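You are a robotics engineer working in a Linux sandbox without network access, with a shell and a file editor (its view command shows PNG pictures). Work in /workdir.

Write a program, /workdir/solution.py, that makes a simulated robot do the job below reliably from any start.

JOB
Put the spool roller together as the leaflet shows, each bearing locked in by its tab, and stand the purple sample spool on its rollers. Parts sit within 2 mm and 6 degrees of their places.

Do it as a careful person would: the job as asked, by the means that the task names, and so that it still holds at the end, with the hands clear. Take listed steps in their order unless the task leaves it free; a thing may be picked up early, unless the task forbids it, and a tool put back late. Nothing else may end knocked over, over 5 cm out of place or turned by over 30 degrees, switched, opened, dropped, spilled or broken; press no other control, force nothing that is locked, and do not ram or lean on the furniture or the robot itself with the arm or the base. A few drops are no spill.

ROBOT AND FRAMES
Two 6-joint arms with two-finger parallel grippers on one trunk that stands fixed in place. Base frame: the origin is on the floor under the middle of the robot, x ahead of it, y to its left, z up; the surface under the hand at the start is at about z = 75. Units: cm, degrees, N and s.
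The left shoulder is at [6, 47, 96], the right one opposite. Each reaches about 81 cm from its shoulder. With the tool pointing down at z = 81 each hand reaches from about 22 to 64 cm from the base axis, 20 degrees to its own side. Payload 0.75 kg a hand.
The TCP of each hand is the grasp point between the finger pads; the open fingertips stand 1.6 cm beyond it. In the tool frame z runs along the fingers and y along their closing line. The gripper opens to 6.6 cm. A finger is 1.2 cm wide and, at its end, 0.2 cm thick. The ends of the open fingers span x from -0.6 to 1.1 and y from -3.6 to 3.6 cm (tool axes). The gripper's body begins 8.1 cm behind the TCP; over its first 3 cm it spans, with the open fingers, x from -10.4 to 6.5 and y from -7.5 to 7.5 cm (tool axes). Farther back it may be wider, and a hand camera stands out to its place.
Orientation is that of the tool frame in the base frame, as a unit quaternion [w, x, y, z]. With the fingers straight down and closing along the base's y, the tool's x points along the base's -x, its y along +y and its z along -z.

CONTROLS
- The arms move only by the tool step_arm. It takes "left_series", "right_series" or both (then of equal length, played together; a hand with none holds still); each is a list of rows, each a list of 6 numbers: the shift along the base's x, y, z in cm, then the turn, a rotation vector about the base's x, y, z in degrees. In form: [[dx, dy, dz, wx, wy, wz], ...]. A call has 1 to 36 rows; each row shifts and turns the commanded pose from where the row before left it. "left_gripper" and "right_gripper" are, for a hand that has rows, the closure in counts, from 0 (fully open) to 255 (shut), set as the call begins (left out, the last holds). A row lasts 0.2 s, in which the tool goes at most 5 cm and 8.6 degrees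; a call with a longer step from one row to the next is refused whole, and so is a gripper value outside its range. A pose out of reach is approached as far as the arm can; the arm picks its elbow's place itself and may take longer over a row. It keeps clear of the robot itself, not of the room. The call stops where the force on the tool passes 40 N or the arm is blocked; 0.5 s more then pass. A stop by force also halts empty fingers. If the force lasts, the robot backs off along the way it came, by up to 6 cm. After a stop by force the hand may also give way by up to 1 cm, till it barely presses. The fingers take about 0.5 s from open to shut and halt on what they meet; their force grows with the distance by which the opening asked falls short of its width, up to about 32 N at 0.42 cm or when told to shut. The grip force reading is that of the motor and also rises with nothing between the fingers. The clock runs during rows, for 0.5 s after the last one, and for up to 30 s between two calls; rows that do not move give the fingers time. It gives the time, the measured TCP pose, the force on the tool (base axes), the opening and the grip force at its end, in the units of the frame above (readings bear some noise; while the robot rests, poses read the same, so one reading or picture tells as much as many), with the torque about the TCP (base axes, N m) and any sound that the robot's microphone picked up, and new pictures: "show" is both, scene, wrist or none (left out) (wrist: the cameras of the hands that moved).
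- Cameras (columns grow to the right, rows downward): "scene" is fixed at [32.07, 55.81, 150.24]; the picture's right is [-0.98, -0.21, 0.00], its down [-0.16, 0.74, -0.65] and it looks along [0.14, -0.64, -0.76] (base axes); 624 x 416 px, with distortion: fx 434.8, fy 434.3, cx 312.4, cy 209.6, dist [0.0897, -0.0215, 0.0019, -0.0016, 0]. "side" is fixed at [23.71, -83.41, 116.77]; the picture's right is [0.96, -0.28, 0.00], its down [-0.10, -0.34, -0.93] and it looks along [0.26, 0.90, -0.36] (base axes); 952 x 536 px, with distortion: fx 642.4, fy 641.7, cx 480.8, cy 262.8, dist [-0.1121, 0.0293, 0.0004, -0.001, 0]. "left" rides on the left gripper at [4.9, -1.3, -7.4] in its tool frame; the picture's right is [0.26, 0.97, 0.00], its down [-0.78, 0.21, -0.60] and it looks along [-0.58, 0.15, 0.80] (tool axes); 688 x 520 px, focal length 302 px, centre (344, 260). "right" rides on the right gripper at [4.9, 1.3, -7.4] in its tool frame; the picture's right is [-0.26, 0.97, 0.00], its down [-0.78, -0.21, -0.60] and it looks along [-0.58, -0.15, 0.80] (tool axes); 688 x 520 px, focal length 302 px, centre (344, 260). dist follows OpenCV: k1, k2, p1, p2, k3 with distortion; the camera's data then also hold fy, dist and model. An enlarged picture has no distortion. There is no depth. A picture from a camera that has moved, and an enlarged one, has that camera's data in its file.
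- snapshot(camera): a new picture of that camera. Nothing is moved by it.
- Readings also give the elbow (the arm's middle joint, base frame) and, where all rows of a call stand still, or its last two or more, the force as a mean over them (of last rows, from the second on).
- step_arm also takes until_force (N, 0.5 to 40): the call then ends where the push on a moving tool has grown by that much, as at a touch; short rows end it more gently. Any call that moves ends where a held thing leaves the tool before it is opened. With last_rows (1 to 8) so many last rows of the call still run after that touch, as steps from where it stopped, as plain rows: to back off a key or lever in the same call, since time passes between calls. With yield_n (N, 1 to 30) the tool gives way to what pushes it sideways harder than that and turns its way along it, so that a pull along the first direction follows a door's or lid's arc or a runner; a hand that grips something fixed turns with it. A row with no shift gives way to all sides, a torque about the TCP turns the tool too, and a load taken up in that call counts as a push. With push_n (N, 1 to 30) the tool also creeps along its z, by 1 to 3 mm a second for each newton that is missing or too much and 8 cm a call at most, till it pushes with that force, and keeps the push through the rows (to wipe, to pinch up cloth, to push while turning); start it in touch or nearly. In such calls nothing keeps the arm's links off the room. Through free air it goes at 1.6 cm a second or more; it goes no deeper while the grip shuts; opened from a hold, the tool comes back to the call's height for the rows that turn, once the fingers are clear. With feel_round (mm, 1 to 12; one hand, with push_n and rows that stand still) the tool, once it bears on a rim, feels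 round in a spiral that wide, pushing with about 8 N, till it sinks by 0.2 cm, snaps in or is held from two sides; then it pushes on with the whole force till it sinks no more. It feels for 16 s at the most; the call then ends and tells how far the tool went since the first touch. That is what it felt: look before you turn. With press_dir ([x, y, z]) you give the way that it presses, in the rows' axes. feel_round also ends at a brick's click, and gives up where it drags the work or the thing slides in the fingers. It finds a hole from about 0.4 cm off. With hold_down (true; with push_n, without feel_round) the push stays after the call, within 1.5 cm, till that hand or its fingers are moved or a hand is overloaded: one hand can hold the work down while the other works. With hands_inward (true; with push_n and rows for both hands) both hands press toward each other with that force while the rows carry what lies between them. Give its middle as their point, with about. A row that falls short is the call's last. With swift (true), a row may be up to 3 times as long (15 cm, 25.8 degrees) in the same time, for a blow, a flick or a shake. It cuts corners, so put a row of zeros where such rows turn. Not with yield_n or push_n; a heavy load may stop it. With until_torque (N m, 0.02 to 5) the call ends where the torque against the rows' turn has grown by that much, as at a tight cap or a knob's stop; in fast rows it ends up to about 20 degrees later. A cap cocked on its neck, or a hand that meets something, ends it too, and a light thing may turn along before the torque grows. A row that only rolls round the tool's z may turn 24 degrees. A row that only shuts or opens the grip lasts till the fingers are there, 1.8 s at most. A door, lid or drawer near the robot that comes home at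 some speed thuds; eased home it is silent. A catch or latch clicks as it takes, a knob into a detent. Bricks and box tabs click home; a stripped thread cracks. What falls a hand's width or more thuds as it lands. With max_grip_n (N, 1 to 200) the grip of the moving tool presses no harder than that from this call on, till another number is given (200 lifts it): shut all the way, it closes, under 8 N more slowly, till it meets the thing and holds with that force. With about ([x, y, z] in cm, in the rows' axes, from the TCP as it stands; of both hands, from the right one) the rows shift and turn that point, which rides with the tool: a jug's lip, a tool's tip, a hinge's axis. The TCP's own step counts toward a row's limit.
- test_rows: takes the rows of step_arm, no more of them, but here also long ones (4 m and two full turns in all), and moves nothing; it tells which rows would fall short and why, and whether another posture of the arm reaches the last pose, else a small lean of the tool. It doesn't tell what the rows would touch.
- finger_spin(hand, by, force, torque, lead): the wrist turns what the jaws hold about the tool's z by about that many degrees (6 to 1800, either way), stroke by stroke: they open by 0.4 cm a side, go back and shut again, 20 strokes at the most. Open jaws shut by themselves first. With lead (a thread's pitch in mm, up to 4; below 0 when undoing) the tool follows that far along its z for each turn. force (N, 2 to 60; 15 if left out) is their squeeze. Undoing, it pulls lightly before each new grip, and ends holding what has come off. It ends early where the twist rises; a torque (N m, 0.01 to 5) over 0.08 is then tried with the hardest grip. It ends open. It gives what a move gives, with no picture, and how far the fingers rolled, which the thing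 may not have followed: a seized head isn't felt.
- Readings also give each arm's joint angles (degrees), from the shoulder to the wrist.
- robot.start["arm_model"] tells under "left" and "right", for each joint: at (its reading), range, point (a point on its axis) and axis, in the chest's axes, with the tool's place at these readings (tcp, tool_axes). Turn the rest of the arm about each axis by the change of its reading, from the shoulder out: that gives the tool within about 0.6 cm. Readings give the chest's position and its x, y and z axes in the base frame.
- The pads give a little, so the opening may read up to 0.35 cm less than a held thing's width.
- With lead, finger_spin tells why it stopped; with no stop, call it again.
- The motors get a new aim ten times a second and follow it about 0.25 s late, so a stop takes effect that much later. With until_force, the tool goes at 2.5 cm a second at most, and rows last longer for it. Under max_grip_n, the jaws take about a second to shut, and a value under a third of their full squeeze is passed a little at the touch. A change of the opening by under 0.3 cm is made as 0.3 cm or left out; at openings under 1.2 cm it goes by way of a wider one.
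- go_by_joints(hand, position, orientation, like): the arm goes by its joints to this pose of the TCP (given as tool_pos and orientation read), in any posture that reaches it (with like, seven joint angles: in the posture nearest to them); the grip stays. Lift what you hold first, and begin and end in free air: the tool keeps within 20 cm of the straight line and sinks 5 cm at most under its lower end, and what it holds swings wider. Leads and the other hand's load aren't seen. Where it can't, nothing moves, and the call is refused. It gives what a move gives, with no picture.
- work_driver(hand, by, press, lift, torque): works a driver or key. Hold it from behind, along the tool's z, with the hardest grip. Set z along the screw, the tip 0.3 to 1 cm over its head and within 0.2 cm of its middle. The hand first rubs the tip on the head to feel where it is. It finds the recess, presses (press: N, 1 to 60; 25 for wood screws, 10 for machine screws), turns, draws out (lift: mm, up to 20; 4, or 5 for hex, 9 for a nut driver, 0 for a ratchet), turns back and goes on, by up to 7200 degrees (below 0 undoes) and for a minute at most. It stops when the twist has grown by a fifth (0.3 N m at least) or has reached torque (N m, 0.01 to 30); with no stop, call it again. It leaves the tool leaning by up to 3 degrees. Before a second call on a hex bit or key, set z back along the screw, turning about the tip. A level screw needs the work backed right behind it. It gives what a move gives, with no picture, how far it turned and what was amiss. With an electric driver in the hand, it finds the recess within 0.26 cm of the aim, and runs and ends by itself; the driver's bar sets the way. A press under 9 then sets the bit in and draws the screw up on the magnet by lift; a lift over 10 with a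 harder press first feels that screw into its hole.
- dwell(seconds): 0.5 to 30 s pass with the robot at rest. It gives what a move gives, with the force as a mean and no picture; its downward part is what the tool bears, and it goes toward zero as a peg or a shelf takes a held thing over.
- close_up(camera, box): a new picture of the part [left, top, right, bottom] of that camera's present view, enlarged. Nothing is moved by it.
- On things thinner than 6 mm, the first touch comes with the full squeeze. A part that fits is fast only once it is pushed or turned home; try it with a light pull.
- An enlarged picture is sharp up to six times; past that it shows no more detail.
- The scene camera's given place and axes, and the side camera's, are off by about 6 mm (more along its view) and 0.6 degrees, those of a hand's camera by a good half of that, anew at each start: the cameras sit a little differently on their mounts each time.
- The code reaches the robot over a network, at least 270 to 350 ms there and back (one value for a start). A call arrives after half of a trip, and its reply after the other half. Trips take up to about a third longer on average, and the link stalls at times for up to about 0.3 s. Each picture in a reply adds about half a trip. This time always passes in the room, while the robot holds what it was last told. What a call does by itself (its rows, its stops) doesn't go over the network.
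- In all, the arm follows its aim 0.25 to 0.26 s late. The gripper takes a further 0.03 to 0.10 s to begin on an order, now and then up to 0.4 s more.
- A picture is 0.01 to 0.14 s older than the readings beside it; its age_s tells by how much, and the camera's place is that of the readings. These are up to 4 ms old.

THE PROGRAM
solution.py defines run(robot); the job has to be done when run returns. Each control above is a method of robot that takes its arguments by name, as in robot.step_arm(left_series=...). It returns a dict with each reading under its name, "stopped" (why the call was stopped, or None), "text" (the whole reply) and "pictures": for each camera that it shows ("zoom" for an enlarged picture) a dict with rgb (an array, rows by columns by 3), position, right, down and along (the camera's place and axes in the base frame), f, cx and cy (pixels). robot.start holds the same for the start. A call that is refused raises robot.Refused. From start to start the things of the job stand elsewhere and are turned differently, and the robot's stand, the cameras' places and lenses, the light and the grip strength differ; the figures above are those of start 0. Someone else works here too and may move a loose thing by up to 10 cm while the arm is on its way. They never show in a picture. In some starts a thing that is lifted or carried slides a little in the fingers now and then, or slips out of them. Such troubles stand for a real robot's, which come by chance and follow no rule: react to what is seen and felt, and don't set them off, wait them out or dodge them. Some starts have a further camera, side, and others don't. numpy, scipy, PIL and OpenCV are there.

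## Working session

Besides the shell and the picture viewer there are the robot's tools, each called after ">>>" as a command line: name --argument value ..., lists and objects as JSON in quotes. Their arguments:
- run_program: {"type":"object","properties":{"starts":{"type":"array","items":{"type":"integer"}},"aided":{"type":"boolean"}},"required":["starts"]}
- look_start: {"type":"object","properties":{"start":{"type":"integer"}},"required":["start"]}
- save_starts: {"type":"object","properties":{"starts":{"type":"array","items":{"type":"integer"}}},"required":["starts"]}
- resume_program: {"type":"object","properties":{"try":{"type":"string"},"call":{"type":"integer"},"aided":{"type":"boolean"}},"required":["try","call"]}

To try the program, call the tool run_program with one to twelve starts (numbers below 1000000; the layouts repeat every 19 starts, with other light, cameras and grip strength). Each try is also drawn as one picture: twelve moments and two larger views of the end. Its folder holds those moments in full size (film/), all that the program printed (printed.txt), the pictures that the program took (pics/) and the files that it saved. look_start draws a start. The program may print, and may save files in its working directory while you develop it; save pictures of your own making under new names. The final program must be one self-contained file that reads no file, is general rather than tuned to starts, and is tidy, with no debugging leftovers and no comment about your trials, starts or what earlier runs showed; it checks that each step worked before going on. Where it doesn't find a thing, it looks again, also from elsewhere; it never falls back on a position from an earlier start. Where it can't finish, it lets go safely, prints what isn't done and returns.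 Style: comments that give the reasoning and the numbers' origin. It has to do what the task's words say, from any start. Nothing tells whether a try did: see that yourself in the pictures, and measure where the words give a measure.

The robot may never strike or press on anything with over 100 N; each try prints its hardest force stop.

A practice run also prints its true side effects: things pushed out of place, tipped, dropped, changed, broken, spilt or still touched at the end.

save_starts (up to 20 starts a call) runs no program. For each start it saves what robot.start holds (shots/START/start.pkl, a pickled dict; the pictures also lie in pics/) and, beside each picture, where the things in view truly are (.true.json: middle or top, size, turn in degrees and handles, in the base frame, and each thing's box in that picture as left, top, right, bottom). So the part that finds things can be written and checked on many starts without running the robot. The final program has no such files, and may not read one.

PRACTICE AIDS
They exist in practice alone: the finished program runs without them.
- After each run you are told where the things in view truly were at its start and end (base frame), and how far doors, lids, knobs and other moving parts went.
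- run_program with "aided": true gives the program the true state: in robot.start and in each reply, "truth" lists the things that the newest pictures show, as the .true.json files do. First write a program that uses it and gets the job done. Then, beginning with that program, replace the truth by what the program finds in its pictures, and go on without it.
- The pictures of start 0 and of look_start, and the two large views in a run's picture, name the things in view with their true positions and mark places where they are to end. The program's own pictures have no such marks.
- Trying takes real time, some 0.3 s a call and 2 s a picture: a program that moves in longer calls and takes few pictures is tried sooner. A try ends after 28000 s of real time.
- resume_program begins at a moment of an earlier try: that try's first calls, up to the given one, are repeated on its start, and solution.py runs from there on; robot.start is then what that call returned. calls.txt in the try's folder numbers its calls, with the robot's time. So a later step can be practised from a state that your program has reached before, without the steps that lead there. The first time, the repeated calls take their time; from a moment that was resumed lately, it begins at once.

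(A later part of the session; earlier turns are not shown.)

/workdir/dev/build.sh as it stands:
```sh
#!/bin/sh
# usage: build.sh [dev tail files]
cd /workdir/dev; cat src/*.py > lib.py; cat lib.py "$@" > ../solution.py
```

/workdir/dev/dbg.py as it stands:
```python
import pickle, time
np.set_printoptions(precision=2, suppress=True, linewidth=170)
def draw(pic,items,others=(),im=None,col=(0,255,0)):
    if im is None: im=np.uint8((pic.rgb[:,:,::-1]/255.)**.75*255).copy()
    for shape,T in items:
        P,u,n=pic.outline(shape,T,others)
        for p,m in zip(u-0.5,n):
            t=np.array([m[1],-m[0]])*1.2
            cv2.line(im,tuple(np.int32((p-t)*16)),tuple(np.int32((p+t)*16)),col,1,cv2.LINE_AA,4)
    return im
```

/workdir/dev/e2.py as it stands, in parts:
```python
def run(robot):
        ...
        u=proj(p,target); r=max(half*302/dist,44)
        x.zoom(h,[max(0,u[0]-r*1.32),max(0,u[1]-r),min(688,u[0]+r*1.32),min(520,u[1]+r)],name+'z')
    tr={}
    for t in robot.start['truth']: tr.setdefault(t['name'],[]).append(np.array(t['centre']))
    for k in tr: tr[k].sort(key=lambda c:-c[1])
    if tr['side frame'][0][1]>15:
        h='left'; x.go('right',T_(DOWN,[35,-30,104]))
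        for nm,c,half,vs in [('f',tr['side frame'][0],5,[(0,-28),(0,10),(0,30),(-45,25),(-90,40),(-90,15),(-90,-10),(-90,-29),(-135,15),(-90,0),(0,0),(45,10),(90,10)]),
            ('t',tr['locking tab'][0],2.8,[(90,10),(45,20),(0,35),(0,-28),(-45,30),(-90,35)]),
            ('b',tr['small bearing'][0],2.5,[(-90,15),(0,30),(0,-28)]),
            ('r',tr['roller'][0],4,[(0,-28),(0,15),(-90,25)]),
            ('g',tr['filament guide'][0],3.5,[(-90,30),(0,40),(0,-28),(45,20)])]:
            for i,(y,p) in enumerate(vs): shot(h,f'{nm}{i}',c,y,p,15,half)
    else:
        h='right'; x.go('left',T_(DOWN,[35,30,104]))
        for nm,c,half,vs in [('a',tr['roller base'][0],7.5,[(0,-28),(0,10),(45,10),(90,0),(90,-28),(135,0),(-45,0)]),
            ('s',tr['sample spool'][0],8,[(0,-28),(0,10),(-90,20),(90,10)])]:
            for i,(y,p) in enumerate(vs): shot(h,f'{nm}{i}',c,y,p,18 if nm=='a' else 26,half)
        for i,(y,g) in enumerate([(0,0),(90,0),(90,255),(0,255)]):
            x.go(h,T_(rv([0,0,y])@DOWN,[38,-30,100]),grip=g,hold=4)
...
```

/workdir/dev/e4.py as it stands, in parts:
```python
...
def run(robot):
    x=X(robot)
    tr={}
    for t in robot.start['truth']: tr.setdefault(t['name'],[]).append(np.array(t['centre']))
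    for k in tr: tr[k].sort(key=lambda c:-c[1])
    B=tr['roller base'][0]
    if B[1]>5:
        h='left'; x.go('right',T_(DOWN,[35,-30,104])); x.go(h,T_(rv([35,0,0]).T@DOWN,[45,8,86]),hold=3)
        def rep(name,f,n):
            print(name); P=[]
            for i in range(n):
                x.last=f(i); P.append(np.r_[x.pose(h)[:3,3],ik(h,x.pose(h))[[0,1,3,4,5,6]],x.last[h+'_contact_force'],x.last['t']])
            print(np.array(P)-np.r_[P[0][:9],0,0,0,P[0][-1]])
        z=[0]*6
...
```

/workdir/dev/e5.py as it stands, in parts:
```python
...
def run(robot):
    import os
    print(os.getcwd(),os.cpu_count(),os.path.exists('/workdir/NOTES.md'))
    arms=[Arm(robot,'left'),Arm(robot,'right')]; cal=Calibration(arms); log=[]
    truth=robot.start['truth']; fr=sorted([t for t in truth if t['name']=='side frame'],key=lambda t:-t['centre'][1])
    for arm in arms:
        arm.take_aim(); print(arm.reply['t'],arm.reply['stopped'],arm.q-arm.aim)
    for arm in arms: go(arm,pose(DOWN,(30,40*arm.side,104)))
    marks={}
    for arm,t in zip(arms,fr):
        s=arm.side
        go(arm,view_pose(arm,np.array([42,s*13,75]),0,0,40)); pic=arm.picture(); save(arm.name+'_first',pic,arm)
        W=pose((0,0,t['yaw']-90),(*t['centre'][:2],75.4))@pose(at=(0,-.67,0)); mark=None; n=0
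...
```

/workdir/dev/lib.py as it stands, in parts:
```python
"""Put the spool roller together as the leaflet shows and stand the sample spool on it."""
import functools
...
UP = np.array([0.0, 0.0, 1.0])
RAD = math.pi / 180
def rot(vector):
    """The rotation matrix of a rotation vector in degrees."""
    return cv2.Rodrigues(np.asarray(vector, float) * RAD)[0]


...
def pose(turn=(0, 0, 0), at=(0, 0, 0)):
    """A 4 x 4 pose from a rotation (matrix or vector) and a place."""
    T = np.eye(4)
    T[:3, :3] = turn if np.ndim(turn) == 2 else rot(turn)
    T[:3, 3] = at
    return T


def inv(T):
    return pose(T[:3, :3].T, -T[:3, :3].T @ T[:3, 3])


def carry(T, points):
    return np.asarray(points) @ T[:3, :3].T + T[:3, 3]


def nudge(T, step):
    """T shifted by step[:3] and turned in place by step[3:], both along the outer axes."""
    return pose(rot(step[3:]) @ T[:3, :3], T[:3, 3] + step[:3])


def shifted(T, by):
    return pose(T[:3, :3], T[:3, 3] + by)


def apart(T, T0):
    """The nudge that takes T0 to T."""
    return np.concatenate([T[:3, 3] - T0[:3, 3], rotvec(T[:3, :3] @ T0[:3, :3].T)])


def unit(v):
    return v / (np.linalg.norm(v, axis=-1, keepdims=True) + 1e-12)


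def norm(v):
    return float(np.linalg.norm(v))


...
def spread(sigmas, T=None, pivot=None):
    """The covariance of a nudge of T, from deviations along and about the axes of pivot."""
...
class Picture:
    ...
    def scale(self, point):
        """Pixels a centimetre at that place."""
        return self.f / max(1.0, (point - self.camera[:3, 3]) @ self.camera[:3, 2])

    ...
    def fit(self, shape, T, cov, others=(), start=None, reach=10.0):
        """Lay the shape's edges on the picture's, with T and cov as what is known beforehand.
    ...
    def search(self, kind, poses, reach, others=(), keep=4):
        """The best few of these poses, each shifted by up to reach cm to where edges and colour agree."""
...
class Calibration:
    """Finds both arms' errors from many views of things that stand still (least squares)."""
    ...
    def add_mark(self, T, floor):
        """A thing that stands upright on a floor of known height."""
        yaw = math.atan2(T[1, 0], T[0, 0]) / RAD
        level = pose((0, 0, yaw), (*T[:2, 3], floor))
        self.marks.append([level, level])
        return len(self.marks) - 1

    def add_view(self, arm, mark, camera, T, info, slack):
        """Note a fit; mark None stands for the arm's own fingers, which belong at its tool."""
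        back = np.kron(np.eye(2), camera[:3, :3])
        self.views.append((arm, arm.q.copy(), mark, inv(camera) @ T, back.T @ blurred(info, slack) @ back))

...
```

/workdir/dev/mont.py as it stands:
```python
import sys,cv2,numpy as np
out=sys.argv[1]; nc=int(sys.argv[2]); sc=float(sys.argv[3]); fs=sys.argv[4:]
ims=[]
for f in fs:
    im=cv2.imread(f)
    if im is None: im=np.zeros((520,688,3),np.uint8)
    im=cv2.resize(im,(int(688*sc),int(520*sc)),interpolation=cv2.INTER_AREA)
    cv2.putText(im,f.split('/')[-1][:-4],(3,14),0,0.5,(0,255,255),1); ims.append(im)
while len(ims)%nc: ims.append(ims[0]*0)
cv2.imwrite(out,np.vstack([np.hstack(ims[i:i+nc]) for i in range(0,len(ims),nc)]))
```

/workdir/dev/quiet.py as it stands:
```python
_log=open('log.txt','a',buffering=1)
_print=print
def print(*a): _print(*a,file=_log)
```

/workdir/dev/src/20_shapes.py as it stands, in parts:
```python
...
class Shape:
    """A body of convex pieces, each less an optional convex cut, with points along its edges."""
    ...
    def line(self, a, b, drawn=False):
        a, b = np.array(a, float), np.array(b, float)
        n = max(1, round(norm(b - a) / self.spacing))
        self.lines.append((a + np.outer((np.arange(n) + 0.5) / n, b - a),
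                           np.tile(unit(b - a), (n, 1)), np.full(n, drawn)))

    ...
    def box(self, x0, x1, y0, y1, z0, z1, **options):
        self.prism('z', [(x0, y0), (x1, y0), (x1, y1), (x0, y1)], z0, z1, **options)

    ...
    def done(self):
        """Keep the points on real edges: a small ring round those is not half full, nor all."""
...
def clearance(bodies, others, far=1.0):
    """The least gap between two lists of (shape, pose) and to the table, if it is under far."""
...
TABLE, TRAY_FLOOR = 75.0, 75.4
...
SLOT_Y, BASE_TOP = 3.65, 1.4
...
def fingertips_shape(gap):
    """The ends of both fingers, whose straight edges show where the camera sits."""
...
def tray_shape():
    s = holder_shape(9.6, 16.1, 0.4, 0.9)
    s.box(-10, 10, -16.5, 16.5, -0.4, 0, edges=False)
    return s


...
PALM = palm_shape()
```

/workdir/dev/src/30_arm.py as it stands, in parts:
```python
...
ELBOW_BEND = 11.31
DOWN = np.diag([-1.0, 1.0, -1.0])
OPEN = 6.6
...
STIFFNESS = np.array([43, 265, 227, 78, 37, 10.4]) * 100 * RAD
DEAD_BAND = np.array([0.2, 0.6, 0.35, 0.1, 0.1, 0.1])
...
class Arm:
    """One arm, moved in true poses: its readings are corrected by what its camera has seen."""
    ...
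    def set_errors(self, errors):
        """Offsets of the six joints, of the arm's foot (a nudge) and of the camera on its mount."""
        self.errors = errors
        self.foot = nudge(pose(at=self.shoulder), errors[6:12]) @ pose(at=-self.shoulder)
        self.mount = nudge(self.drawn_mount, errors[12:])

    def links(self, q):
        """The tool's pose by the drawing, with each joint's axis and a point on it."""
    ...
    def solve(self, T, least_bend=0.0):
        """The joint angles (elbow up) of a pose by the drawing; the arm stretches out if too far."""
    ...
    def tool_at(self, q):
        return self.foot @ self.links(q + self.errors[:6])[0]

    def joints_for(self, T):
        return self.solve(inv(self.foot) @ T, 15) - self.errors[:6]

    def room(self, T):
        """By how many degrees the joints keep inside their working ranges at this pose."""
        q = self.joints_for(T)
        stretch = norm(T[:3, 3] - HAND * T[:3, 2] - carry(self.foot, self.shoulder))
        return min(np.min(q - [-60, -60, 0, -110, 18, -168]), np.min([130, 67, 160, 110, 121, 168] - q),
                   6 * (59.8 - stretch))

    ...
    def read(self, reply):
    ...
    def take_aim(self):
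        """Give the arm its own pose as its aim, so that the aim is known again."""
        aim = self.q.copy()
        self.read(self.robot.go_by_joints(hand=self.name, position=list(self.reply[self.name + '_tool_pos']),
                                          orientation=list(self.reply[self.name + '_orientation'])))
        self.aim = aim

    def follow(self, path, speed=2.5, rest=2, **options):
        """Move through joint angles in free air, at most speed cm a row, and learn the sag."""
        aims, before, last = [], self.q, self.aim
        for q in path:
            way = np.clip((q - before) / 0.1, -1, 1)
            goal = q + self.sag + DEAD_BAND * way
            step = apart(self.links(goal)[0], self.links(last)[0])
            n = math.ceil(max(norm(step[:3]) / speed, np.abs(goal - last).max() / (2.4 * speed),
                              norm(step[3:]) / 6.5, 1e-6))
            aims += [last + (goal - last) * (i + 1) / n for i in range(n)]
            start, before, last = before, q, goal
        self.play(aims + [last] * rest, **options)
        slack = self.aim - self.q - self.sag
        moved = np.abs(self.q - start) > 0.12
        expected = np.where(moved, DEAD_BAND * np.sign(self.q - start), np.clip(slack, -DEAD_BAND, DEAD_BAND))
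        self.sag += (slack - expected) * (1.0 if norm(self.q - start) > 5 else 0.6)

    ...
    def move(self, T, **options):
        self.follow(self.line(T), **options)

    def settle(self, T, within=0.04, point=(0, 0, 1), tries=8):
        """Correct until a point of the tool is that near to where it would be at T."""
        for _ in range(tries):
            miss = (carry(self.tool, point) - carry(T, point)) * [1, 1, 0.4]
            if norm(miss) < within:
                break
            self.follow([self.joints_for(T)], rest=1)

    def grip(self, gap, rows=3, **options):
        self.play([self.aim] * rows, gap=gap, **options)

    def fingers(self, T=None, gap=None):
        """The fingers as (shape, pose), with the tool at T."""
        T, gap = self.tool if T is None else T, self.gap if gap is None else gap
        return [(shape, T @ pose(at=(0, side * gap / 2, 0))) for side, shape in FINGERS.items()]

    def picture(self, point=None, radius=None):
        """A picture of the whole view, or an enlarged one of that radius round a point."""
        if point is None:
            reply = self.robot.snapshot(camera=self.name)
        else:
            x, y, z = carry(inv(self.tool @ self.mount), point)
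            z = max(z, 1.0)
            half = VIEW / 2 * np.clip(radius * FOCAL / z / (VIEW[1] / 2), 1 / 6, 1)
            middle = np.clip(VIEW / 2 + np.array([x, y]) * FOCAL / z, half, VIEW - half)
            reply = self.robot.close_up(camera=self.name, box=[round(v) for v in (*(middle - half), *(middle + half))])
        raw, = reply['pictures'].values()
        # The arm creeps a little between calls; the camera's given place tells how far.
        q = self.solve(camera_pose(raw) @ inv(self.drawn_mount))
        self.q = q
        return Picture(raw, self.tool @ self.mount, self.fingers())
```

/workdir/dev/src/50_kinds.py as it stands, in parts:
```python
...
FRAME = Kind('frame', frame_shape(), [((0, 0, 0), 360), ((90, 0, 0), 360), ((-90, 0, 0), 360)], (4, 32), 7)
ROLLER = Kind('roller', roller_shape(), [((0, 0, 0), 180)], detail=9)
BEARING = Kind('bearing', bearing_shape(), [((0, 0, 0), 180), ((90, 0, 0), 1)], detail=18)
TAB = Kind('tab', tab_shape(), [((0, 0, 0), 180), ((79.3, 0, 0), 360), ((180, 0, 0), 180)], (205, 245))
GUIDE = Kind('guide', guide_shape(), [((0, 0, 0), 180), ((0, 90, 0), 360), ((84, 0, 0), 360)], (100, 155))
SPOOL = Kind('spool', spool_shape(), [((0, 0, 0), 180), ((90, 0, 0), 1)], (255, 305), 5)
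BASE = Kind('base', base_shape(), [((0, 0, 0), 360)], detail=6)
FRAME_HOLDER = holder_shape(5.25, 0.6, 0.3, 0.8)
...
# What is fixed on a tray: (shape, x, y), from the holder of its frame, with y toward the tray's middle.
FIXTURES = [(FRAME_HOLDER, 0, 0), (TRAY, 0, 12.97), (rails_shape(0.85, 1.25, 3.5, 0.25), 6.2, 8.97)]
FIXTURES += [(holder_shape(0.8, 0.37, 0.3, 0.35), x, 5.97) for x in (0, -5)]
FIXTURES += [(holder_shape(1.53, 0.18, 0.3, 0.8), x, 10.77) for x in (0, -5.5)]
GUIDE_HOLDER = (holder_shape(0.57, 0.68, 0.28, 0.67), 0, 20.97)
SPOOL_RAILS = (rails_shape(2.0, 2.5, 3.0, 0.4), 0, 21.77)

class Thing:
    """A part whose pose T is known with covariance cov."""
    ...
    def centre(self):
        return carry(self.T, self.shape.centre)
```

View /tmp/m.png

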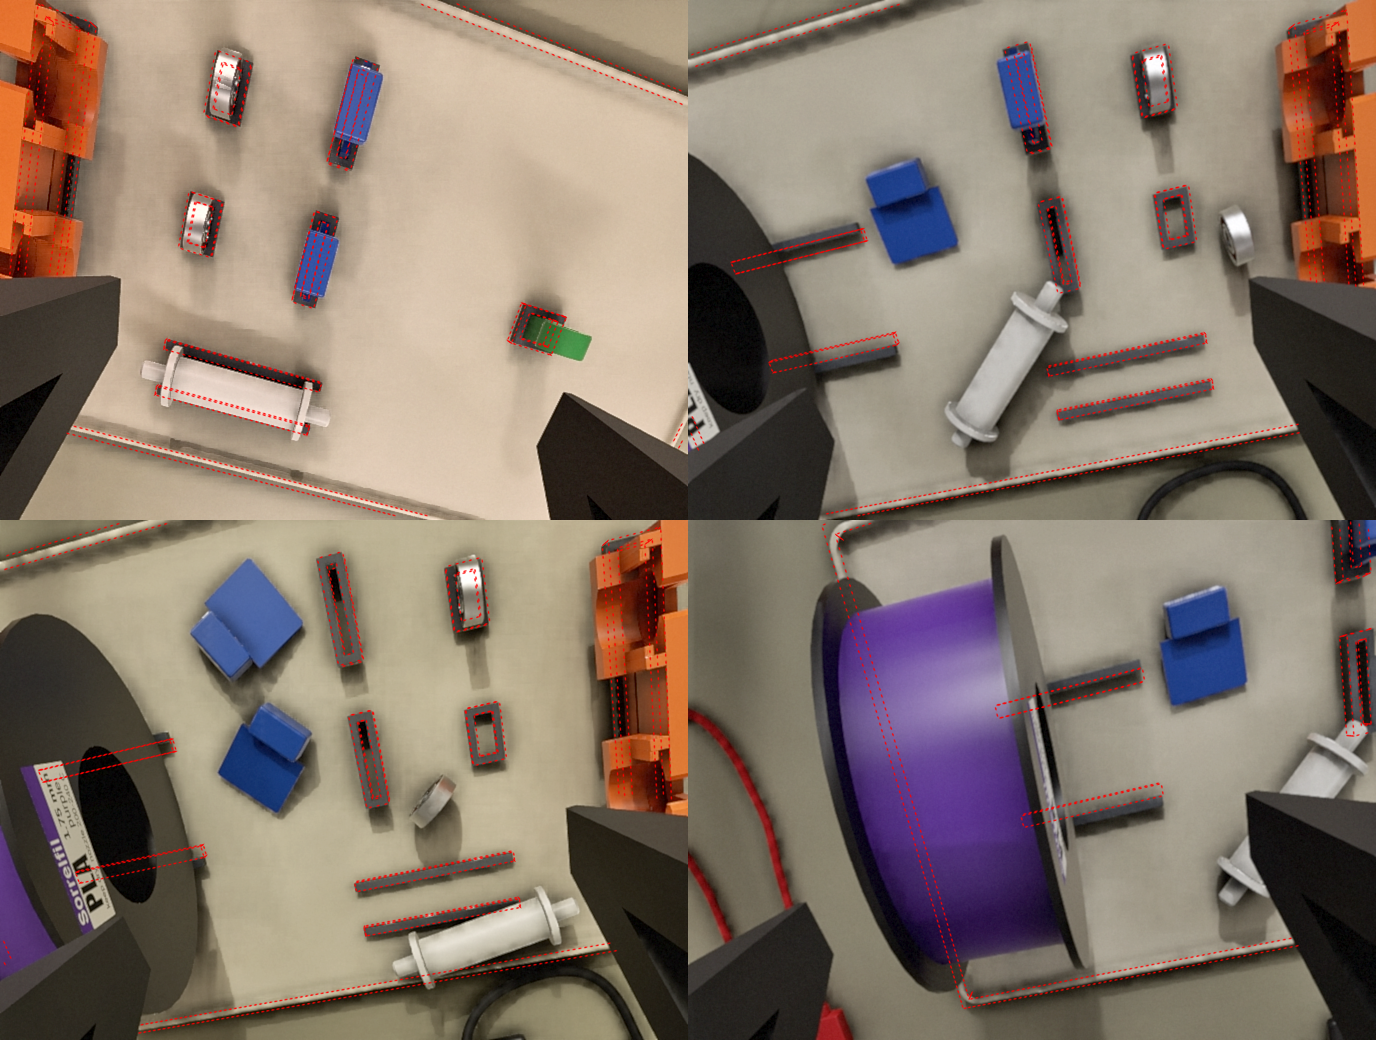

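```bash
cd /workdir/dev/src
sed -i 's/(TRAY, 0, 12.97)/(TRAY, 0, 13.02)/; s/6.2, 8.97)/6.2, 9.02)/; s/x, 5.97)/x, 6.02)/; s/x, 10.77)/x, 10.82)/; s/0, 20.97)/0, 21.02)/; s/rails_shape(2.0, 2.5, 3.0, 0.4), 0, 21.77/rails_shape(2.35, 2.85, 3.0, 0.5), 0, 21.82/' 50_kinds.py
sed -i 's/holder_shape(9.6, 16.1, 0.4, 0.9)/holder_shape(9.5, 16.0, 0.5, 0.9)/' 20_shapes.py
python3 - <<'EOF'
s=open('30_arm.py').read()
s=s.replace('''            goal = q + self.sag + DEAD_BAND * way
''','''            goal = q + self.droop(q) + DEAD_BAND * way
''').replace("slack = self.aim - self.q - self.sag","slack = self.aim - self.q - self.droop(self.q)")
s=s.replace('''    def follow(self''','''    def droop(self, q):
        """How far the aims must lead the joints to carry the arm's weight."""
        upper, fore = math.sin((q[1] + ELBOW_BEND) * RAD), math.sin((q[1] + q[2]) * RAD)
        return self.sag - [0, 0.9 * upper + 0.6 * fore, 0.55 * fore, 0, 0, 0]

    def press(self, T, force, point, rows=2, rest=1):
        """Aim at T and beyond it by as much as makes the soft joints push with that force at point."""
        q = self.joints_for(T)
        _, axes, points = self.links(q)
        torque = np.cross(axes, point - points) @ force
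        goal = q + self.droop(q) + torque / STIFFNESS + DEAD_BAND * np.clip(torque / STIFFNESS / DEAD_BAND, -1, 1)
        self.play([self.aim + (goal - self.aim) * (i + 1) / rows for i in range(rows)] + [goal] * rest)

    def follow(self''')
s=s.replace('''    def picture(''','''    def body(self, T, gap):
        """The hand and what it holds as (shape, pose), with the tool at T."""
        load = [(self.held.shape, T @ self.hold)] if self.held else []
        return self.fingers(T, gap) + [(PALM, T)] + load

    def picture(''')
open('30_arm.py','w').write(s)
EOF
cat > 70_cell.py <<'EOF'
PAD_X = 0.35
STAND = Shape(4.0)
STAND.box(0, 12.5, -60, 60, 70, 92)
STAND.done()


class Failed(Exception):
    """A step did not work."""


def grasp_pose(point, closing, ahead, depth):
    """The tool's pose with a point between its pads, depth behind the fingertips."""
    R = np.array([np.cross(closing, ahead), closing, ahead], float).T
    return pose(R, point - R @ (PAD_X, 0, 1.6 - depth))


def back_off(T, by):
    return T @ pose(at=(0, 0, -by))


class Cell:
    """Both arms and what is known of the bench: moving, looking, gripping."""

    def __init__(self, robot):
        self.arms = [Arm(robot, 'left'), Arm(robot, 'right')]
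        self.things, self.fixtures = [], []

    def bodies(self, *without):
        skip = [*without] + [arm.held for arm in self.arms]
        return [(t.shape, t.T) for t in self.things if t not in skip] + self.fixtures

    def view_pose(self, arm, target, yaw, pitch, distance):
        """A tool pose from which target shows just above the gap between the fingertips."""
        R = rot((0, 0, yaw)) @ rot((0, -pitch, 0)) @ DOWN
        eye = arm.mount[:3, 3]
        return pose(R, target - R @ (eye + unit(np.array([PAD_X, 0, 6.0]) - eye) * distance))

    def travel(self, arm, goal, speed=3.0, **options):
        """Go up, across by the joints and down to goal, no higher than clearance needs."""
        start, others = arm.tool, self.bodies() + [(STAND, np.eye(4))]
        gap = max(arm.gap, options.get('gap', 0))
        for level in [0] + list(min(start[2, 3], goal[2, 3]) + np.array([2, 4, 7, 10, 14, 19, 25])):
            high_start, high_goal = (shifted(T, UP * max(0, level - T[2, 3])) for T in (start, goal))
            a, b = arm.joints_for(high_start), arm.joints_for(high_goal)
            n = math.ceil(max(np.abs(b - a).max() / 8, norm(high_goal[:3, 3] - high_start[:3, 3]) / 2, 1))
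            across = [a + (b - a) * (i + 1) / n for i in range(n)]
            if all(clearance(arm.body(arm.tool_at(q), gap), others, 1.5) >= min(1.5, 0.7 * (n - i), 0.7 * (i + 1))
                   for i, q in enumerate(across[:-1])):
                break
        up = arm.line(high_start) if high_start[2, 3] > start[2, 3] else []
        down = arm.line(goal, high_goal) if high_goal[2, 3] > goal[2, 3] else []
        arm.follow(up + across + down, speed=speed, rest=3, **options)

    def park(self, arm):
        self.travel(arm, pose(DOWN, (30, 40 * arm.side, 104)), 4.0)

    def blockers(self, arm, picture, *without):
        load = [(arm.held.shape, arm.tool @ arm.hold)] if arm.held and arm.held not in without else []
        return picture.fingers + load + self.bodies(*without)

    def look(self, arm, thing, drift=(0.1, 0.1, 0.03, 0.5, 0.5, 1.0), picture=None):
        """Refine a thing's pose from where the arm is; gives the share of its edges that were seen."""
        picture = picture or arm.picture(thing.centre, thing.shape.radius + 0.6)
        cov = thing.cov + spread(drift)
        others = self.blockers(arm, picture, thing)
        reach = np.clip(math.sqrt(cov[0, 0] + cov[1, 1]) * picture.scale(thing.centre), 4, 14)
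        T, info, share = picture.fit(thing.shape, thing.T, cov, others, reach=reach)
        if share > 0.6:
            thing.T, thing.cov = T, np.linalg.inv(np.linalg.inv(cov) + info)
        return share


EOF
cd ..; cat > dev.py <<'EOF'
# ---- dev helpers
class Proxy:
    def __init__(s,robot): s.r=robot; s.start=robot.start; s.Refused=robot.Refused; s.n=0
    def __getattr__(s,k):
        f=getattr(s.r,k)
        def g(**a):
            s.n+=1; return f(**a)
        return g
KINDS={k.name:k for k in (FRAME,ROLLER,BEARING,TAB,GUIDE,SPOOL,BASE)}
MOVES=[]
_play=Arm.play
def play(self,aims,gap=None,**o):
    q0=self.q.copy(); a0=self.aim.copy()
    try: _play(self,aims,gap,**o)
    finally: MOVES.append((self.name,a0,np.array(aims),q0,self.q.copy(),self.reply['t'],self.force))
Arm.play=play
NP=[0]
def keep(name,pic,items=(),others=()):
    NP[0]+=1; n=f'p{NP[0]:03d}_{name}'
    cv2.imwrite(n+'.jpg',draw(pic,items,others),[1,90]); return n
def savepic(name,pic,**extra):
    cv2.imwrite(name+'.png',pic.rgb[:,:,::-1]); pickle.dump(dict(f=pic.f,cx=pic.centre[0],cy=pic.centre[1],camera=pic.camera,fingers=[T for _,T in pic.fingers],**extra),open(name+'.pkl','wb'))
def checkpoint(cell,name,**extra):
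    pickle.dump(dict(n=cell.arms[0].robot.n,arms=[dict(errors=a.errors,aim=a.aim,sag=a.sag,drawn=a.drawn_mount,held=cell.things.index(a.held) if a.held else None,hold=getattr(a,'hold',None)) for a in cell.arms],
        things=[(t.kind.name,t.T,t.cov) for t in cell.things],trays=cell.trays,extra=extra),open(f'cp_{name}.pkl','wb'))
    pickle.dump(MOVES,open('moves.pkl','wb')); print('CHECKPOINT',name,'call',cell.arms[0].robot.n)
def restore(robot,path):
    d=pickle.load(open(path,'rb')); robot.n=d['n']
    pics={a:dict(right=(1,0,0),down=(0,1,0),along=(0,0,1),position=(0,0,0)) for a in('left','right')}
    robot.start=dict(robot.start,pictures=pics); cell=Cell(robot)
    cell.things=[Thing(KINDS[k],T,c) for k,T,c in d['things']]; set_trays(cell,d['trays'])
    for a,s in zip(cell.arms,d['arms']):
        a.drawn_mount=s['drawn']; a.set_errors(s['errors']); a.aim=s['aim']; a.sag=s['sag']; a.hold=s['hold']; a.held=None if s['held'] is None else cell.things[s['held']]
    return cell,d['extra']
def set_trays(cell,trays):
    cell.trays=trays; cell.fixtures=[(s,W@pose(at=(x*side,y,0))) for W,side in zip(trays,(1,-1)) for s,x,y in FIXTURES+[GUIDE_HOLDER if side>0 else SPOOL_RAILS]]
def from_truth(t):
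    n=t['name']; c=np.array(t['centre'],float); y=t['yaw']
    if n=='side frame': return FRAME,pose((0,0,y-90),(*c[:2],75.4))@pose(at=(0,-.67,0))
    if n=='roller base': return BASE,pose((0,0,y+90),(*c[:2],75))
    if n=='roller': return ROLLER,pose((0,0,y+90),c)
    if n=='small bearing': return BEARING,pose((0,0,y+90),c)
    if n=='sample spool': return SPOOL,pose((0,0,y+90),c)
    if n=='filament guide': return GUIDE,pose((0,0,y+90),(*c[:2],75.4))
    if n=='locking tab': return TAB,pose((0,0,y+90),(*c[:2],75.4))
def calibrate(cell,truth):
    arms=cell.arms; cal=Calibration(arms)
    for arm in arms: arm.take_aim()
    for arm in arms: cell.park(arm)
    fr=sorted([t for t in truth if t['name']=='side frame'],key=lambda t:-t['centre'][1]); trays=[]
    for arm,t in zip(arms,fr):
        s=arm.side; W=from_truth(t)[1]; mark=None; n=0
        out=math.atan2(*(W[:2,3]-arm.shoulder[:2])[::-1])/RAD
        for dy,pitch,dist in ((0,10,24),(-50,0,19),(-100,20,26),(-75,-15,22),(-30,35,24),(20,-10,30),(70,5,22),(120,-10,20)):
            for k in (0,8,16,24,-8,-16,-24):
                T=cell.view_pose(arm,carry(W,FRAME.shape.centre),out+s*dy,pitch+k,dist)
                if arm.room(T)>2 and T[2,3]>(84 if s>0 else 86): break
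            else: continue
            arm.follow([arm.joints_for(T)],speed=4,rest=3)
            pic=arm.picture(carry(W,FRAME.shape.centre),8 if n<2 else 6.3)
            S=pic.search(FRAME,[nudge(W,np.array([0,0,0,0,0,y])) for y in ((-8,-4,0,4,8) if n<2 else (0,))],3.5 if n<2 else 1.5,keep=1)[0]
            for reach in (10,5):
                S,info,share=pic.fit(FRAME.shape,S,spread([1,1,1,4,4,4]),pic.fingers+[(FRAME_HOLDER,S)],reach=reach)
            if mark is None: mark=cal.add_mark(S,TRAY_FLOOR)
            cal.add_view(arm,mark,pic.camera,S,info,spread([.015,.015,.015,.08,.08,.08])); mis=cal.solve(); W=cal.marks[mark][0]; n+=1
        for gap in (3.0,6.6):
            arm.grip(gap); pic=arm.picture(carry(arm.tool,(0.3,0,0.6)),max(2.4,gap/2*.75+1))
            T,info,share=pic.fit(fingertips_shape(arm.gap),arm.tool,spread([.15,.15,.15,.4,.4,.4]),reach=12)
            print('fingers',round(share,2),apart(T,arm.tool))
            if share>.8: cal.add_view(arm,None,pic.camera,T,info,spread([.01,.01,.03,.4,.4,.4])); mis=cal.solve()
        print(mis,arm.errors); cell.park(arm)
    set_trays(cell,[m[0] for m in cal.marks])
    for t in truth:
        r=from_truth(t)
        if r: cell.things.append(Thing(r[0],r[1],spread([.5,.5,.05,1,1,3])))
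    # carry each arm's drift from the truth over to the things on its side
    for th in cell.things:
        k=0 if th.T[1,3]>(fr[0]['centre'][1]+fr[1]['centre'][1])/2-3 else 1
        th.T=cell.trays[k]@inv(from_truth(fr[k])[1])@th.T
def nearest(cell,kind,side):
    return sorted([t for t in cell.things if t.kind is kind],key=lambda t:-side*t.T[1,3])
def seek(cell,arm,thing,name='seek',reach=1.5):
    pic=arm.picture(thing.centre,thing.shape.radius+reach)
    oth=cell.blockers(arm,pic,thing)
    S=pic.search(thing.kind,[nudge(thing.T,np.array([0,0,0,0,0,y])) for y in (-4,0,4)],reach,oth,keep=1)[0]
    d=apart(S,thing.T); thing.T=S; thing.cov=spread([.15,.15,.05,1,1,3]); sh=cell.look(arm,thing,picture=pic)
    print(name,thing.kind.name,'search',d,'fit',apart(thing.T,S),round(sh,2),keep(name,pic,[(thing.shape,thing.T)],oth))
def relook(cell,arm,thing,name='look',**k):
    T0=thing.T; pic=arm.picture(thing.centre,thing.shape.radius+.6); sh=cell.look(arm,thing,picture=pic,**k)
    print(name,thing.kind.name,apart(thing.T,T0),round(sh,2),'sd',np.sqrt(np.diag(thing.cov)),keep(name,pic,[(thing.shape,thing.T)],cell.blockers(arm,pic,thing)))
def inhand(cell,arm,name='hand',sig=(.15,.04,.15,2,5,2)):
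    th=arm.held; T0=arm.tool@arm.hold; pic=arm.picture(carry(T0,th.shape.centre),th.shape.radius+.5); T0=arm.tool@arm.hold
    T,info,sh=pic.fit(th.shape,T0,spread(sig,T0,arm.tool@pose(at=(PAD_X,0,1.3))),pic.fingers,reach=12)
    H=inv(arm.tool)@T; print(name,apart(H,arm.hold),round(sh,2),keep(name,pic,[(th.shape,T)],pic.fingers)); arm.hold=H; th.T=T
def pick(cell,arm,thing,G,width,slack=1.0,lift=3.0):
    cell.travel(arm,back_off(thing.T@G,7),gap=OPEN); seek(cell,arm,thing); relook(cell,arm,thing)
    T=thing.T@G; print('clear',clearance(arm.body(T,width+slack),cell.bodies()),clearance(arm.body(T,width+.2),cell.bodies()),'room',arm.room(T))
    arm.move(back_off(T,1.8),gap=width+slack); arm.settle(back_off(T,1.8),.08); arm.move(T,speed=1); arm.settle(T,.06)
    e=apart(arm.tool,T); arm.grip(0,4); print('at',e,'shut',apart(arm.tool,T),'gap',arm.gap,arm.reply[arm.name+'_grasp_force'])
    arm.held=thing; arm.hold=inv(G); arm.hold=inv(arm.tool)@thing.T
    arm.move(shifted(arm.tool,UP*lift),speed=.8); inhand(cell,arm)
def witness(cell,arm,point,r=3,name='wit'):
    pic=arm.picture(point,r); return keep(name,pic)
def where(arm,goal): return apart(inv(goal)@arm.tool@arm.hold,np.eye(4))
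def release(cell,arm,gap,way=None,by=5):
    th=arm.held; th.T=arm.tool@arm.hold; th.cov=spread([.1,.1,.1,2,2,2]); arm.play([arm.q+arm.droop(arm.q)]*2); arm.grip(gap); arm.held=None
    arm.move(back_off(arm.tool,by) if way is None else shifted(arm.tool,way*by),speed=1.5)
EOF
cat > e6.py <<'EOF'
def run(robot):
    robot=Proxy(robot); cell=Cell(robot); calibrate(cell,robot.start['truth']); checkpoint(cell,'cal')
    base=nearest(cell,BASE,1)[0]
    for arm in cell.arms:
        s=arm.side; other=cell.arms[s>0]
        fr=nearest(cell,FRAME,s)[0]
        cell.travel(arm,cell.view_pose(arm,base.centre,-60*s,5,24)); seek(cell,arm,base,reach=2.5); relook(cell,arm,base)
        cell.travel(other,cell.view_pose(other,base.centre+[0,0,1],60*s,40,40))
        G=grasp_pose(np.array([-.1*s,0,4.4]),np.array([0,s,0]),-UP,0.65)
        pick(cell,arm,fr,G,1.13,1.8)
        def goal(): return base.T@pose((0,0,90-90*s),(0,s*SLOT_Y,.4))
        def tool(up): return shifted(goal(),UP*up)@inv(arm.hold)
        cell.travel(arm,tool(3)); inhand(cell,arm); relook(cell,arm,base); checkpoint(cell,'hover'+arm.name)
        pt=arm.hold[:3,3]
        arm.move(tool(1.3)); arm.settle(tool(1.3),.03,pt); print('over',where(arm,goal())); witness(cell,other,goal()[:3,3]+UP*2,6)
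        for up in (.9,.6,.3,0,-.3):
            arm.move(tool(up),speed=.3,rest=1) if up>.5 else arm.press(tool(up),-UP*1,goal()[:3,3]); print(up,where(arm,goal()),arm.force)
        for f in (5,10,20):
            arm.press(arm.tool,-UP*f,goal()[:3,3]); print('F',f,where(arm,goal()),arm.force,arm.reply['text'].count('click'),[k for k in arm.reply if 'sound' in k or 'hear' in k])
        inhand(cell,arm); witness(cell,other,goal()[:3,3]+UP*2,6)
        release(cell,arm,3.0,UP,6); relook(cell,arm,fr); relook(cell,arm,base); print('seated',apart(inv(goal())@fr.T,np.eye(4)))
        cell.park(other); cell.park(arm); checkpoint(cell,'frame'+arm.name)
EOF
./build.sh dbg.py quiet.py dev.py e6.py; python3 -c "
import sys; sys.path.insert(0,'/workdir'); import solution"; rm -f log.txt
```

```text
(no output)
```

>>> run_program --starts '[9]' --aided true

```text
start 9: the program ran to its end; ended at 238 s after 140 calls; force stops 0; side effects: none; picture: runs/009_start9/film.png
truly, at the start (base frame, cm): roller base middle [35.3, -0.3, 75.7], turned -85.0 degrees; side frame middle [32.7, 12.9, 77.9], turned 88.0 degrees; roller middle [39.1, 21.0, 76.7], turned -92.0 degrees; small bearing middle [27.8, 18.4, 76.5], turned -92.0 degrees; locking tab middle [27.5, 23.2, 77.2], turned -92.0 degrees; small bearing middle [32.8, 18.2, 76.5], turned -92.0 degrees; locking tab middle [33.0, 23.0, 77.2], turned -92.0 degrees; side frame middle [32.0, -15.2, 77.9], turned -91.0 degrees; roller middle [38.1, -23.7, 76.7], turned -91.0 degrees; small bearing middle [26.9, -20.4, 76.5], turned -91.0 degrees; locking tab middle [26.3, -25.2, 77.2], turned -91.0 degrees; small bearing middle [31.9, -20.5, 76.5], turned -91.0 degrees; locking tab middle [31.8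, -25.3, 77.2], turned -91.0 degrees; filament guide middle [33.3, 33.2, 77.7], turned -92.0 degrees; sample spool middle [31.7, -36.3, 82.0], turned -91.0 degrees; spool tray middle [31.8, -27.5, 75.6], turned -91.0 degrees
truly, at the end (base frame, cm): roller base middle [35.4, -0.5, 75.7], turned -84.0 degrees; side frame middle [34.9, 3.8, 77.9], turned 96.0 degrees; roller middle [38.9, 21.3, 76.7], turned -92.0 degrees; small bearing middle [27.6, 18.7, 76.5], turned -92.0 degrees; locking tab middle [27.3, 23.5, 77.2], turned -92.0 degrees; small bearing middle [32.6, 18.5, 76.5], turned -92.0 degrees; locking tab middle [32.8, 23.3, 77.2], turned -92.0 degrees; side frame middle [35.8, -4.7, 77.9], turned -84.0 degrees; roller middle [38.1, -23.7, 76.7], turned -91.0 degrees; small bearing middle [26.9, -20.4, 76.5], turned -91.0 degrees; locking tab middle [26.3, -25.2, 77.2], turned -91.0 degrees; small bearing middle [31.9, -20.5, 76.5], turned -91.0 degrees; locking tab middle [31.8, -25.3, 77.2], turned -91.0 degrees; filament guide middle [33.1, 33.5, 77.7], turned -92.0 degrees; sample spool middle [31.7, -36.3, 82.0], turned -91.0 degrees; red lead middle [33.3, -52.0, 75.2]
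```

```bash
cd /workdir/runs; cat 009*/log.txt; cat 009*/printed.txt | tail
```

```text
fingers 0.97 [ 0.04  0.02 -0.06  0.43  0.33  0.3 ]
fingers 0.98 [ 0.01  0.01 -0.04  0.42 -0.15 -0.1 ]
[0.4  0.37 0.52 0.59 1.36 0.75 0.89 0.7  0.79 0.67] [-0.03 -0.55  0.2  -1.79 -1.43 -2.7  -0.    0.   -0.07  0.23  0.18  0.    0.29  0.12 -0.36  0.35 -0.23  0.18]
fingers 0.97 [ 0.    0.11 -0.03 -0.45  0.3  -0.03]
fingers 0.99 [-0.01  0.06  0.04 -0.16 -0.09  0.27]
[0.4  0.37 0.52 0.59 1.36 0.75 0.89 0.7  0.79 0.67 0.67 0.99 0.96 0.8  0.82 0.97 1.06 1.5  1.11 1.09] [ 0.04 -0.06  0.17  0.99 -0.02  3.06  0.   -0.    0.01  0.   -0.07  0.   -0.27  0.05 -0.04  0.23  0.47  0.11]
CHECKPOINT cal call 46
seek base search [-0.  0.  0.  0.  0.  0.] fit [-0.03  0.01 -0.12  0.2  -0.14  0.1 ] 0.88 p001_seek
look base [ 0.01 -0.01 -0.02 -0.12  0.03 -0.05] 0.9 sd [0.01 0.01 0.02 0.12 0.17 0.06] p002_look
seek frame search [-0. -0.  0.  0.  0.  0.] fit [-0.02 -0.01  0.01 -0.   -0.04  0.03] 0.9 p003_seek
look frame [ 0.    0.01 -0.    0.02 -0.02 -0.02] 0.89 sd [0.01 0.01 0.02 0.12 0.15 0.04] p004_look
clear 0.3588492333333284 0.0979999999999972 room 35.89700091515565
at [ 0.03 -0.03  0.    0.03 -0.1  -0.01] shut [ 0.01 -0.02  0.01  0.03 -0.1  -0.01] gap 1.06 33.3
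hand [-0.01  0.01 -0.03 -0.52 -0.13  0.01] 0.94 p005_hand
hand [ 0.02 -0.01 -0.03 -0.03  0.19 -0.02] 0.92 p006_hand
look base [ 0.05  0.   -0.    0.2  -0.17  0.11] 0.91 sd [0.02 0.01 0.02 0.24 0.31 0.14] p007_look
CHECKPOINT hoverleft call 69
over [ 0.02  0.01  1.35  0.02 -0.14 -0.23]
0.9 [ 0.11 -0.14  1.26 -0.33 -0.36 -0.13] [ 0.  -1.2  0.7]
0.6 [ 0.07 -0.06  1.03 -0.21 -0.13  0.1 ] [-0.4  1.8  7.4]
0.3 [ 0.07 -0.06  1.03 -0.21 -0.13  0.1 ] [-1.9  4.3  8.4]
0 [ 0.08 -0.08  1.02 -0.32 -0.13  0.09] [-1.5  3.4 14.2]
-0.3 [-0.09 -0.2   0.3  -0.44  0.   -0.04] [-0.1  0.9  3.5]
F 5 [ 0.01 -0.15  0.13 -0.66  0.13  0.3 ] [ 2.2 -2.6 10. ] 0 []
F 10 [ 0.02 -0.17  0.13 -0.78  0.13  0.41] [ 1.  -0.5 16.1] 0 []
F 20 [ 0.03 -0.16  0.13 -0.78  0.13  0.41] [ 0.1 -0.3 23.4] 0 []
hand [ 0.02  0.02 -0.02 -0.26  0.23  0.2 ] 0.94 p009_hand
look frame [-0.04 -0.03 -0.    0.69  0.09  0.  ] 0.94 sd [0.01 0.01 0.02 0.12 0.13 0.04] p011_look
look base [ 0.04 -0.16  0.    0.05  0.13  0.17] 0.95 sd [0.01 0.01 0.01 0.22 0.22 0.08] p012_look
seated [-0.07 -0.02  0.14  0.17  0.24  0.02]
CHECKPOINT frameleft call 96
seek base search [-1.96 -0.34  0.    0.    0.    0.  ] fit [ 0.52  0.17 -0.02 -0.35  0.54 -0.08] 0.91 p013_seek
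look base [-0.    0.   -0.01  0.04 -0.1  -0.03] 0.93 sd [0.01 0.01 0.02 0.27 0.24 0.06] p014_look
seek frame search [-0.04 -0.14  0.    0.    0.    0.  ] fit [0.08 0.11 0.   0.31 0.06 0.  ] 0.93 p015_seek
look frame [ 0.    0.01  0.   -0.01  0.01  0.  ] 0.94 sd [0.01 0.01 0.02 0.11 0.14 0.04] p016_look
clear 0.35884923333332863 0.09799999999999764 room 31.609544615772997
at [ 0.01 -0.05  0.04 -0.11  0.09 -0.1 ] shut [ 0.05 -0.07  0.03 -0.23 -0.02  0.01] gap 1.06 33.2
hand [-0.06 -0.02 -0.02 -0.44 -0.03  0.05] 0.95 p017_hand
hand [ 0.    0.   -0.01 -0.01  0.05 -0.01] 0.96 p018_hand
look base [ 0.01 -0.01 -0.02  0.28 -0.03 -0.04] 1.0 sd [0.03 0.01 0.02 0.36 0.41 0.16] p019_look
CHECKPOINT hoverright call 113
over [ 0.08 -0.04  1.13 -0.05 -0.09  0.21]
0.9 [ 0.02 -0.1   1.09 -0.16  0.03  0.21] [-1.7 -2.4  2.8]
0.6 [-0.14 -0.05  0.99 -0.27  0.26  0.08] [-0.9 -1.3  6.5]
0.3 [ 0.02 -0.02  0.29  0.07 -0.08  0.19] [0.1 0.2 0.5]
0 [-0.02 -0.01  0.17  0.07  0.03  0.19] [0.  0.2 3.9]
-0.3 [-0.04 -0.02  0.16  0.07  0.03  0.19] [-0.4 -2.   5.4]
F 5 [-0.07 -0.02  0.12 -0.05  0.03  0.07] [-0.7 -1.6 10.4] 0 []
F 10 [-0.09 -0.02  0.12 -0.04  0.15  0.07] [ 1.2  0.  16.8] 0 []
F 20 [-0.11 -0.02  0.11 -0.04  0.15  0.07] [-1.4 -3.8 24.4] 0 []
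hand [ 0.02 -0.06 -0.    0.76  0.2  -0.02] 0.98 p021_hand
look frame [-0.06  0.06  0.04  0.62  0.14 -0.04] 0.91 sd [0.01 0.01 0.02 0.12 0.14 0.04] p023_look
look base [ 0.04  0.01  0.01  0.04  0.09 -0.02] 0.93 sd [0.02 0.01 0.02 0.31 0.29 0.11] p024_look
seated [ 0.02 -0.05  0.15  0.17 -0.13  0.09]
CHECKPOINT frameright call 140
```

```bash
cd /workdir/runs/009_start9; python3 ../../dev/mont.py /tmp/m.png 3 0.66 p002* p005* p007* p008* p010* p012*; cd ../../dev; cat > t6.py <<'EOF'
import pickle,sys,numpy as np
np.set_printoptions(precision=2, suppress=True, linewidth=170)
M=pickle.load(open(sys.argv[1]+'/moves.pkl','rb'))
def droop(q):
    u,f=np.sin(np.radians(q[1]+11.31)),np.sin(np.radians(q[1]+q[2])); return -np.array([0,.9*u+.6*f,.55*f,0,0,0])
for m in M[int(sys.argv[2]):int(sys.argv[3])]:
    n,a0,aims,q0,q1,t,F=m
    print(n[0],len(aims),'daim',np.clip(aims[-1]-a0,-9,9),'dq',np.clip(q1-q0,-9,9),'slack',aims[-1]-q1-droop(q1))
EOF
python3 t6.py ../runs/009_start9 24 50
```

```text
l 23 daim [ 9.    9.   -9.    0.31 -9.   -9.  ] dq [ 9.    9.   -9.    0.38 -9.   -9.  ] slack [ 0.27  1.06 -0.92 -0.03 -0.12 -0.1 ]
r 16 daim [ 9.   -5.67  9.    1.4  -9.   -9.  ] dq [ 9.   -6.07  9.    1.59 -9.   -9.  ] slack [ 0.59  0.01  0.11 -0.25 -0.67  0.2 ]
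l 17 daim [-6.77 -9.    9.   -0.39 -6.81  9.  ] dq [-6.23 -8.69  9.   -0.42 -6.65  9.  ] slack [-0.25 -0.83  0.72  0.01 -0.3   0.54]
l 6 daim [ 0.33  5.51  3.75  0.09 -8.21  0.71] dq [-0.04  3.94  3.93 -0.05 -8.13  1.26] slack [ 0.13  0.79  0.41  0.07 -0.34  0.03]
l 2 daim [ 0.14  0.25 -0.89  0.01  0.03 -0.5 ] dq [ 0.04  0.11  0.03  0.   -0.15  0.03] slack [ 0.24  0.93 -0.51  0.07 -0.17 -0.5 ]
l 2 daim [ 0.02  0.18 -0.21 -0.    0.24 -0.32] dq [-0.05  0.17 -0.04  0.21  0.02 -0.74] slack [ 0.31  0.94 -0.68 -0.14  0.04 -0.08]
l 2 daim [ 0.09  0.08 -0.18 -0.29  0.02  0.32] dq [ 0.15  0.09  0.02 -0.49 -0.14  0.08] slack [ 0.25  0.94 -0.89  0.06  0.21  0.16]
l 2 daim [-0.24 -0.25 -0.2   0.36  0.26  0.08] dq [ 0.    0.04 -0.31 -0.    0.26  0.35] slack [ 0.01  0.64 -0.77  0.42  0.21 -0.11]
l 5 daim [-0.01  2.28  1.33  0.16 -2.84 -0.33] dq [ 0.01  1.98  0.34  0.33 -2.43 -0.  ] slack [-0.01  0.95  0.2   0.25 -0.21 -0.44]
l 2 daim [-0.03 -0.41  0.16 -0.21 -0.14 -0.13] dq [-0.03  0.02  0.35  0.18 -0.54 -0.49] slack [-0.02  0.51  0.01 -0.15  0.2  -0.09]
l 2 daim [ 0.05 -0.11 -0.7  -0.28  0.39  0.36] dq [ 0.01 -0.01 -0.26 -0.34  0.8   0.  ] slack [ 0.03  0.41 -0.43 -0.09 -0.21  0.28]
l 2 daim [-0.03  0.07  0.79  0.24 -0.49  0.16] dq [ 0.02  0.02  0.16  0.01 -0.92  0.23] slack [-0.02  0.46  0.2   0.15  0.22  0.2 ]
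l 2 daim [-0.04 -0.14 -0.29  0.04  0.46 -0.04] dq [ 0.    0.03 -0.06 -0.04  0.43  0.15] slack [-0.07  0.29 -0.03  0.23  0.25  0.01]
l 4 daim [0. 0. 0. 0. 0. 0.] dq [ 0.01 -0.04  0.05  0.   -0.01  0.01] slack [-0.08  0.33 -0.08  0.23  0.26 -0.  ]
l 7 daim [ 0.14 -3.81 -1.64 -0.13  4.41 -0.04] dq [ 0.01 -2.82 -0.85  0.1   4.22  0.04] slack [ 0.05 -0.68 -0.85 -0.    0.45 -0.09]
l 8 daim [ 4.05  9.   -9.    0.28  9.    9.  ] dq [ 3.83  9.   -9.    0.24  9.    9.  ] slack [ 0.28  0.82 -0.73 -0.03  0.18  0.33]
l 3 daim [ 0.16  1.56  1.54 -0.78 -2.71  0.65] dq [ 0.05  1.6   0.86 -0.62 -2.48  0.81] slack [ 0.36  0.64  0.08 -0.23 -0.12  0.18]
l 2 daim [ 0.01 -1.31  0.07  0.09 -0.06 -0.29] dq [ 0.16  0.01  0.04 -0.28 -0.07 -0.08] slack [ 0.22 -0.67  0.11  0.14 -0.11 -0.03]
l 2 daim [-0.39 -0.11 -0.07  0.33  0.05 -0.01] dq [-0.02 -0.09  0.15  0.55 -0.02 -0.01] slack [-0.16 -0.69 -0.12 -0.09 -0.04 -0.02]
l 2 daim [ 0.03 -0.   -0.63 -0.37  0.02 -0.  ] dq [-0.06  0.04 -0.17 -0.45  0.15 -0.11] slack [-0.07 -0.73 -0.58 -0.01 -0.17  0.08]
l 2 daim [ 0.12 -0.1   0.68  0.3  -0.25  0.11] dq [ 0.07 -0.21  0.17 -0.07 -0.53  0.32] slack [-0.01 -0.62 -0.07  0.36  0.11 -0.12]
l 2 daim [-0.13  1.12 -0.66  0.14  0.42 -0.34] dq [-0.04  0.01 -0.04  0.49  0.17 -0.11] slack [-0.11  0.49 -0.68  0.    0.35 -0.36]
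l 2 daim [ 0.08 -0.03  0.15 -0.35  0.12 -0.09] dq [ 0.01  0.05 -0.11 -0.02  0.32 -0.33] slack [-0.04  0.42 -0.42 -0.33  0.15 -0.13]
l 2 daim [-0.02 -0.28  0.38 -0.14 -0.28  0.3 ] dq [ 0.   -0.03  0.07 -0.66 -0.13  0.14] slack [-0.07  0.17 -0.12  0.19  0.01  0.03]
l 2 daim [-0.01  0.2  -0.26  0.46  0.11 -0.06] dq [ 0.01 -0.02  0.05  0.28 -0.01 -0.1 ] slack [-0.08  0.4  -0.43  0.37  0.12  0.08]
l 4 daim [-0.02  0.58  0.53  0.09 -0.62  0.11] dq [ 0.01  0.07  0.07 -0.02 -0.56  0.12] slack [-0.1   0.91  0.02  0.48  0.06  0.06]
```

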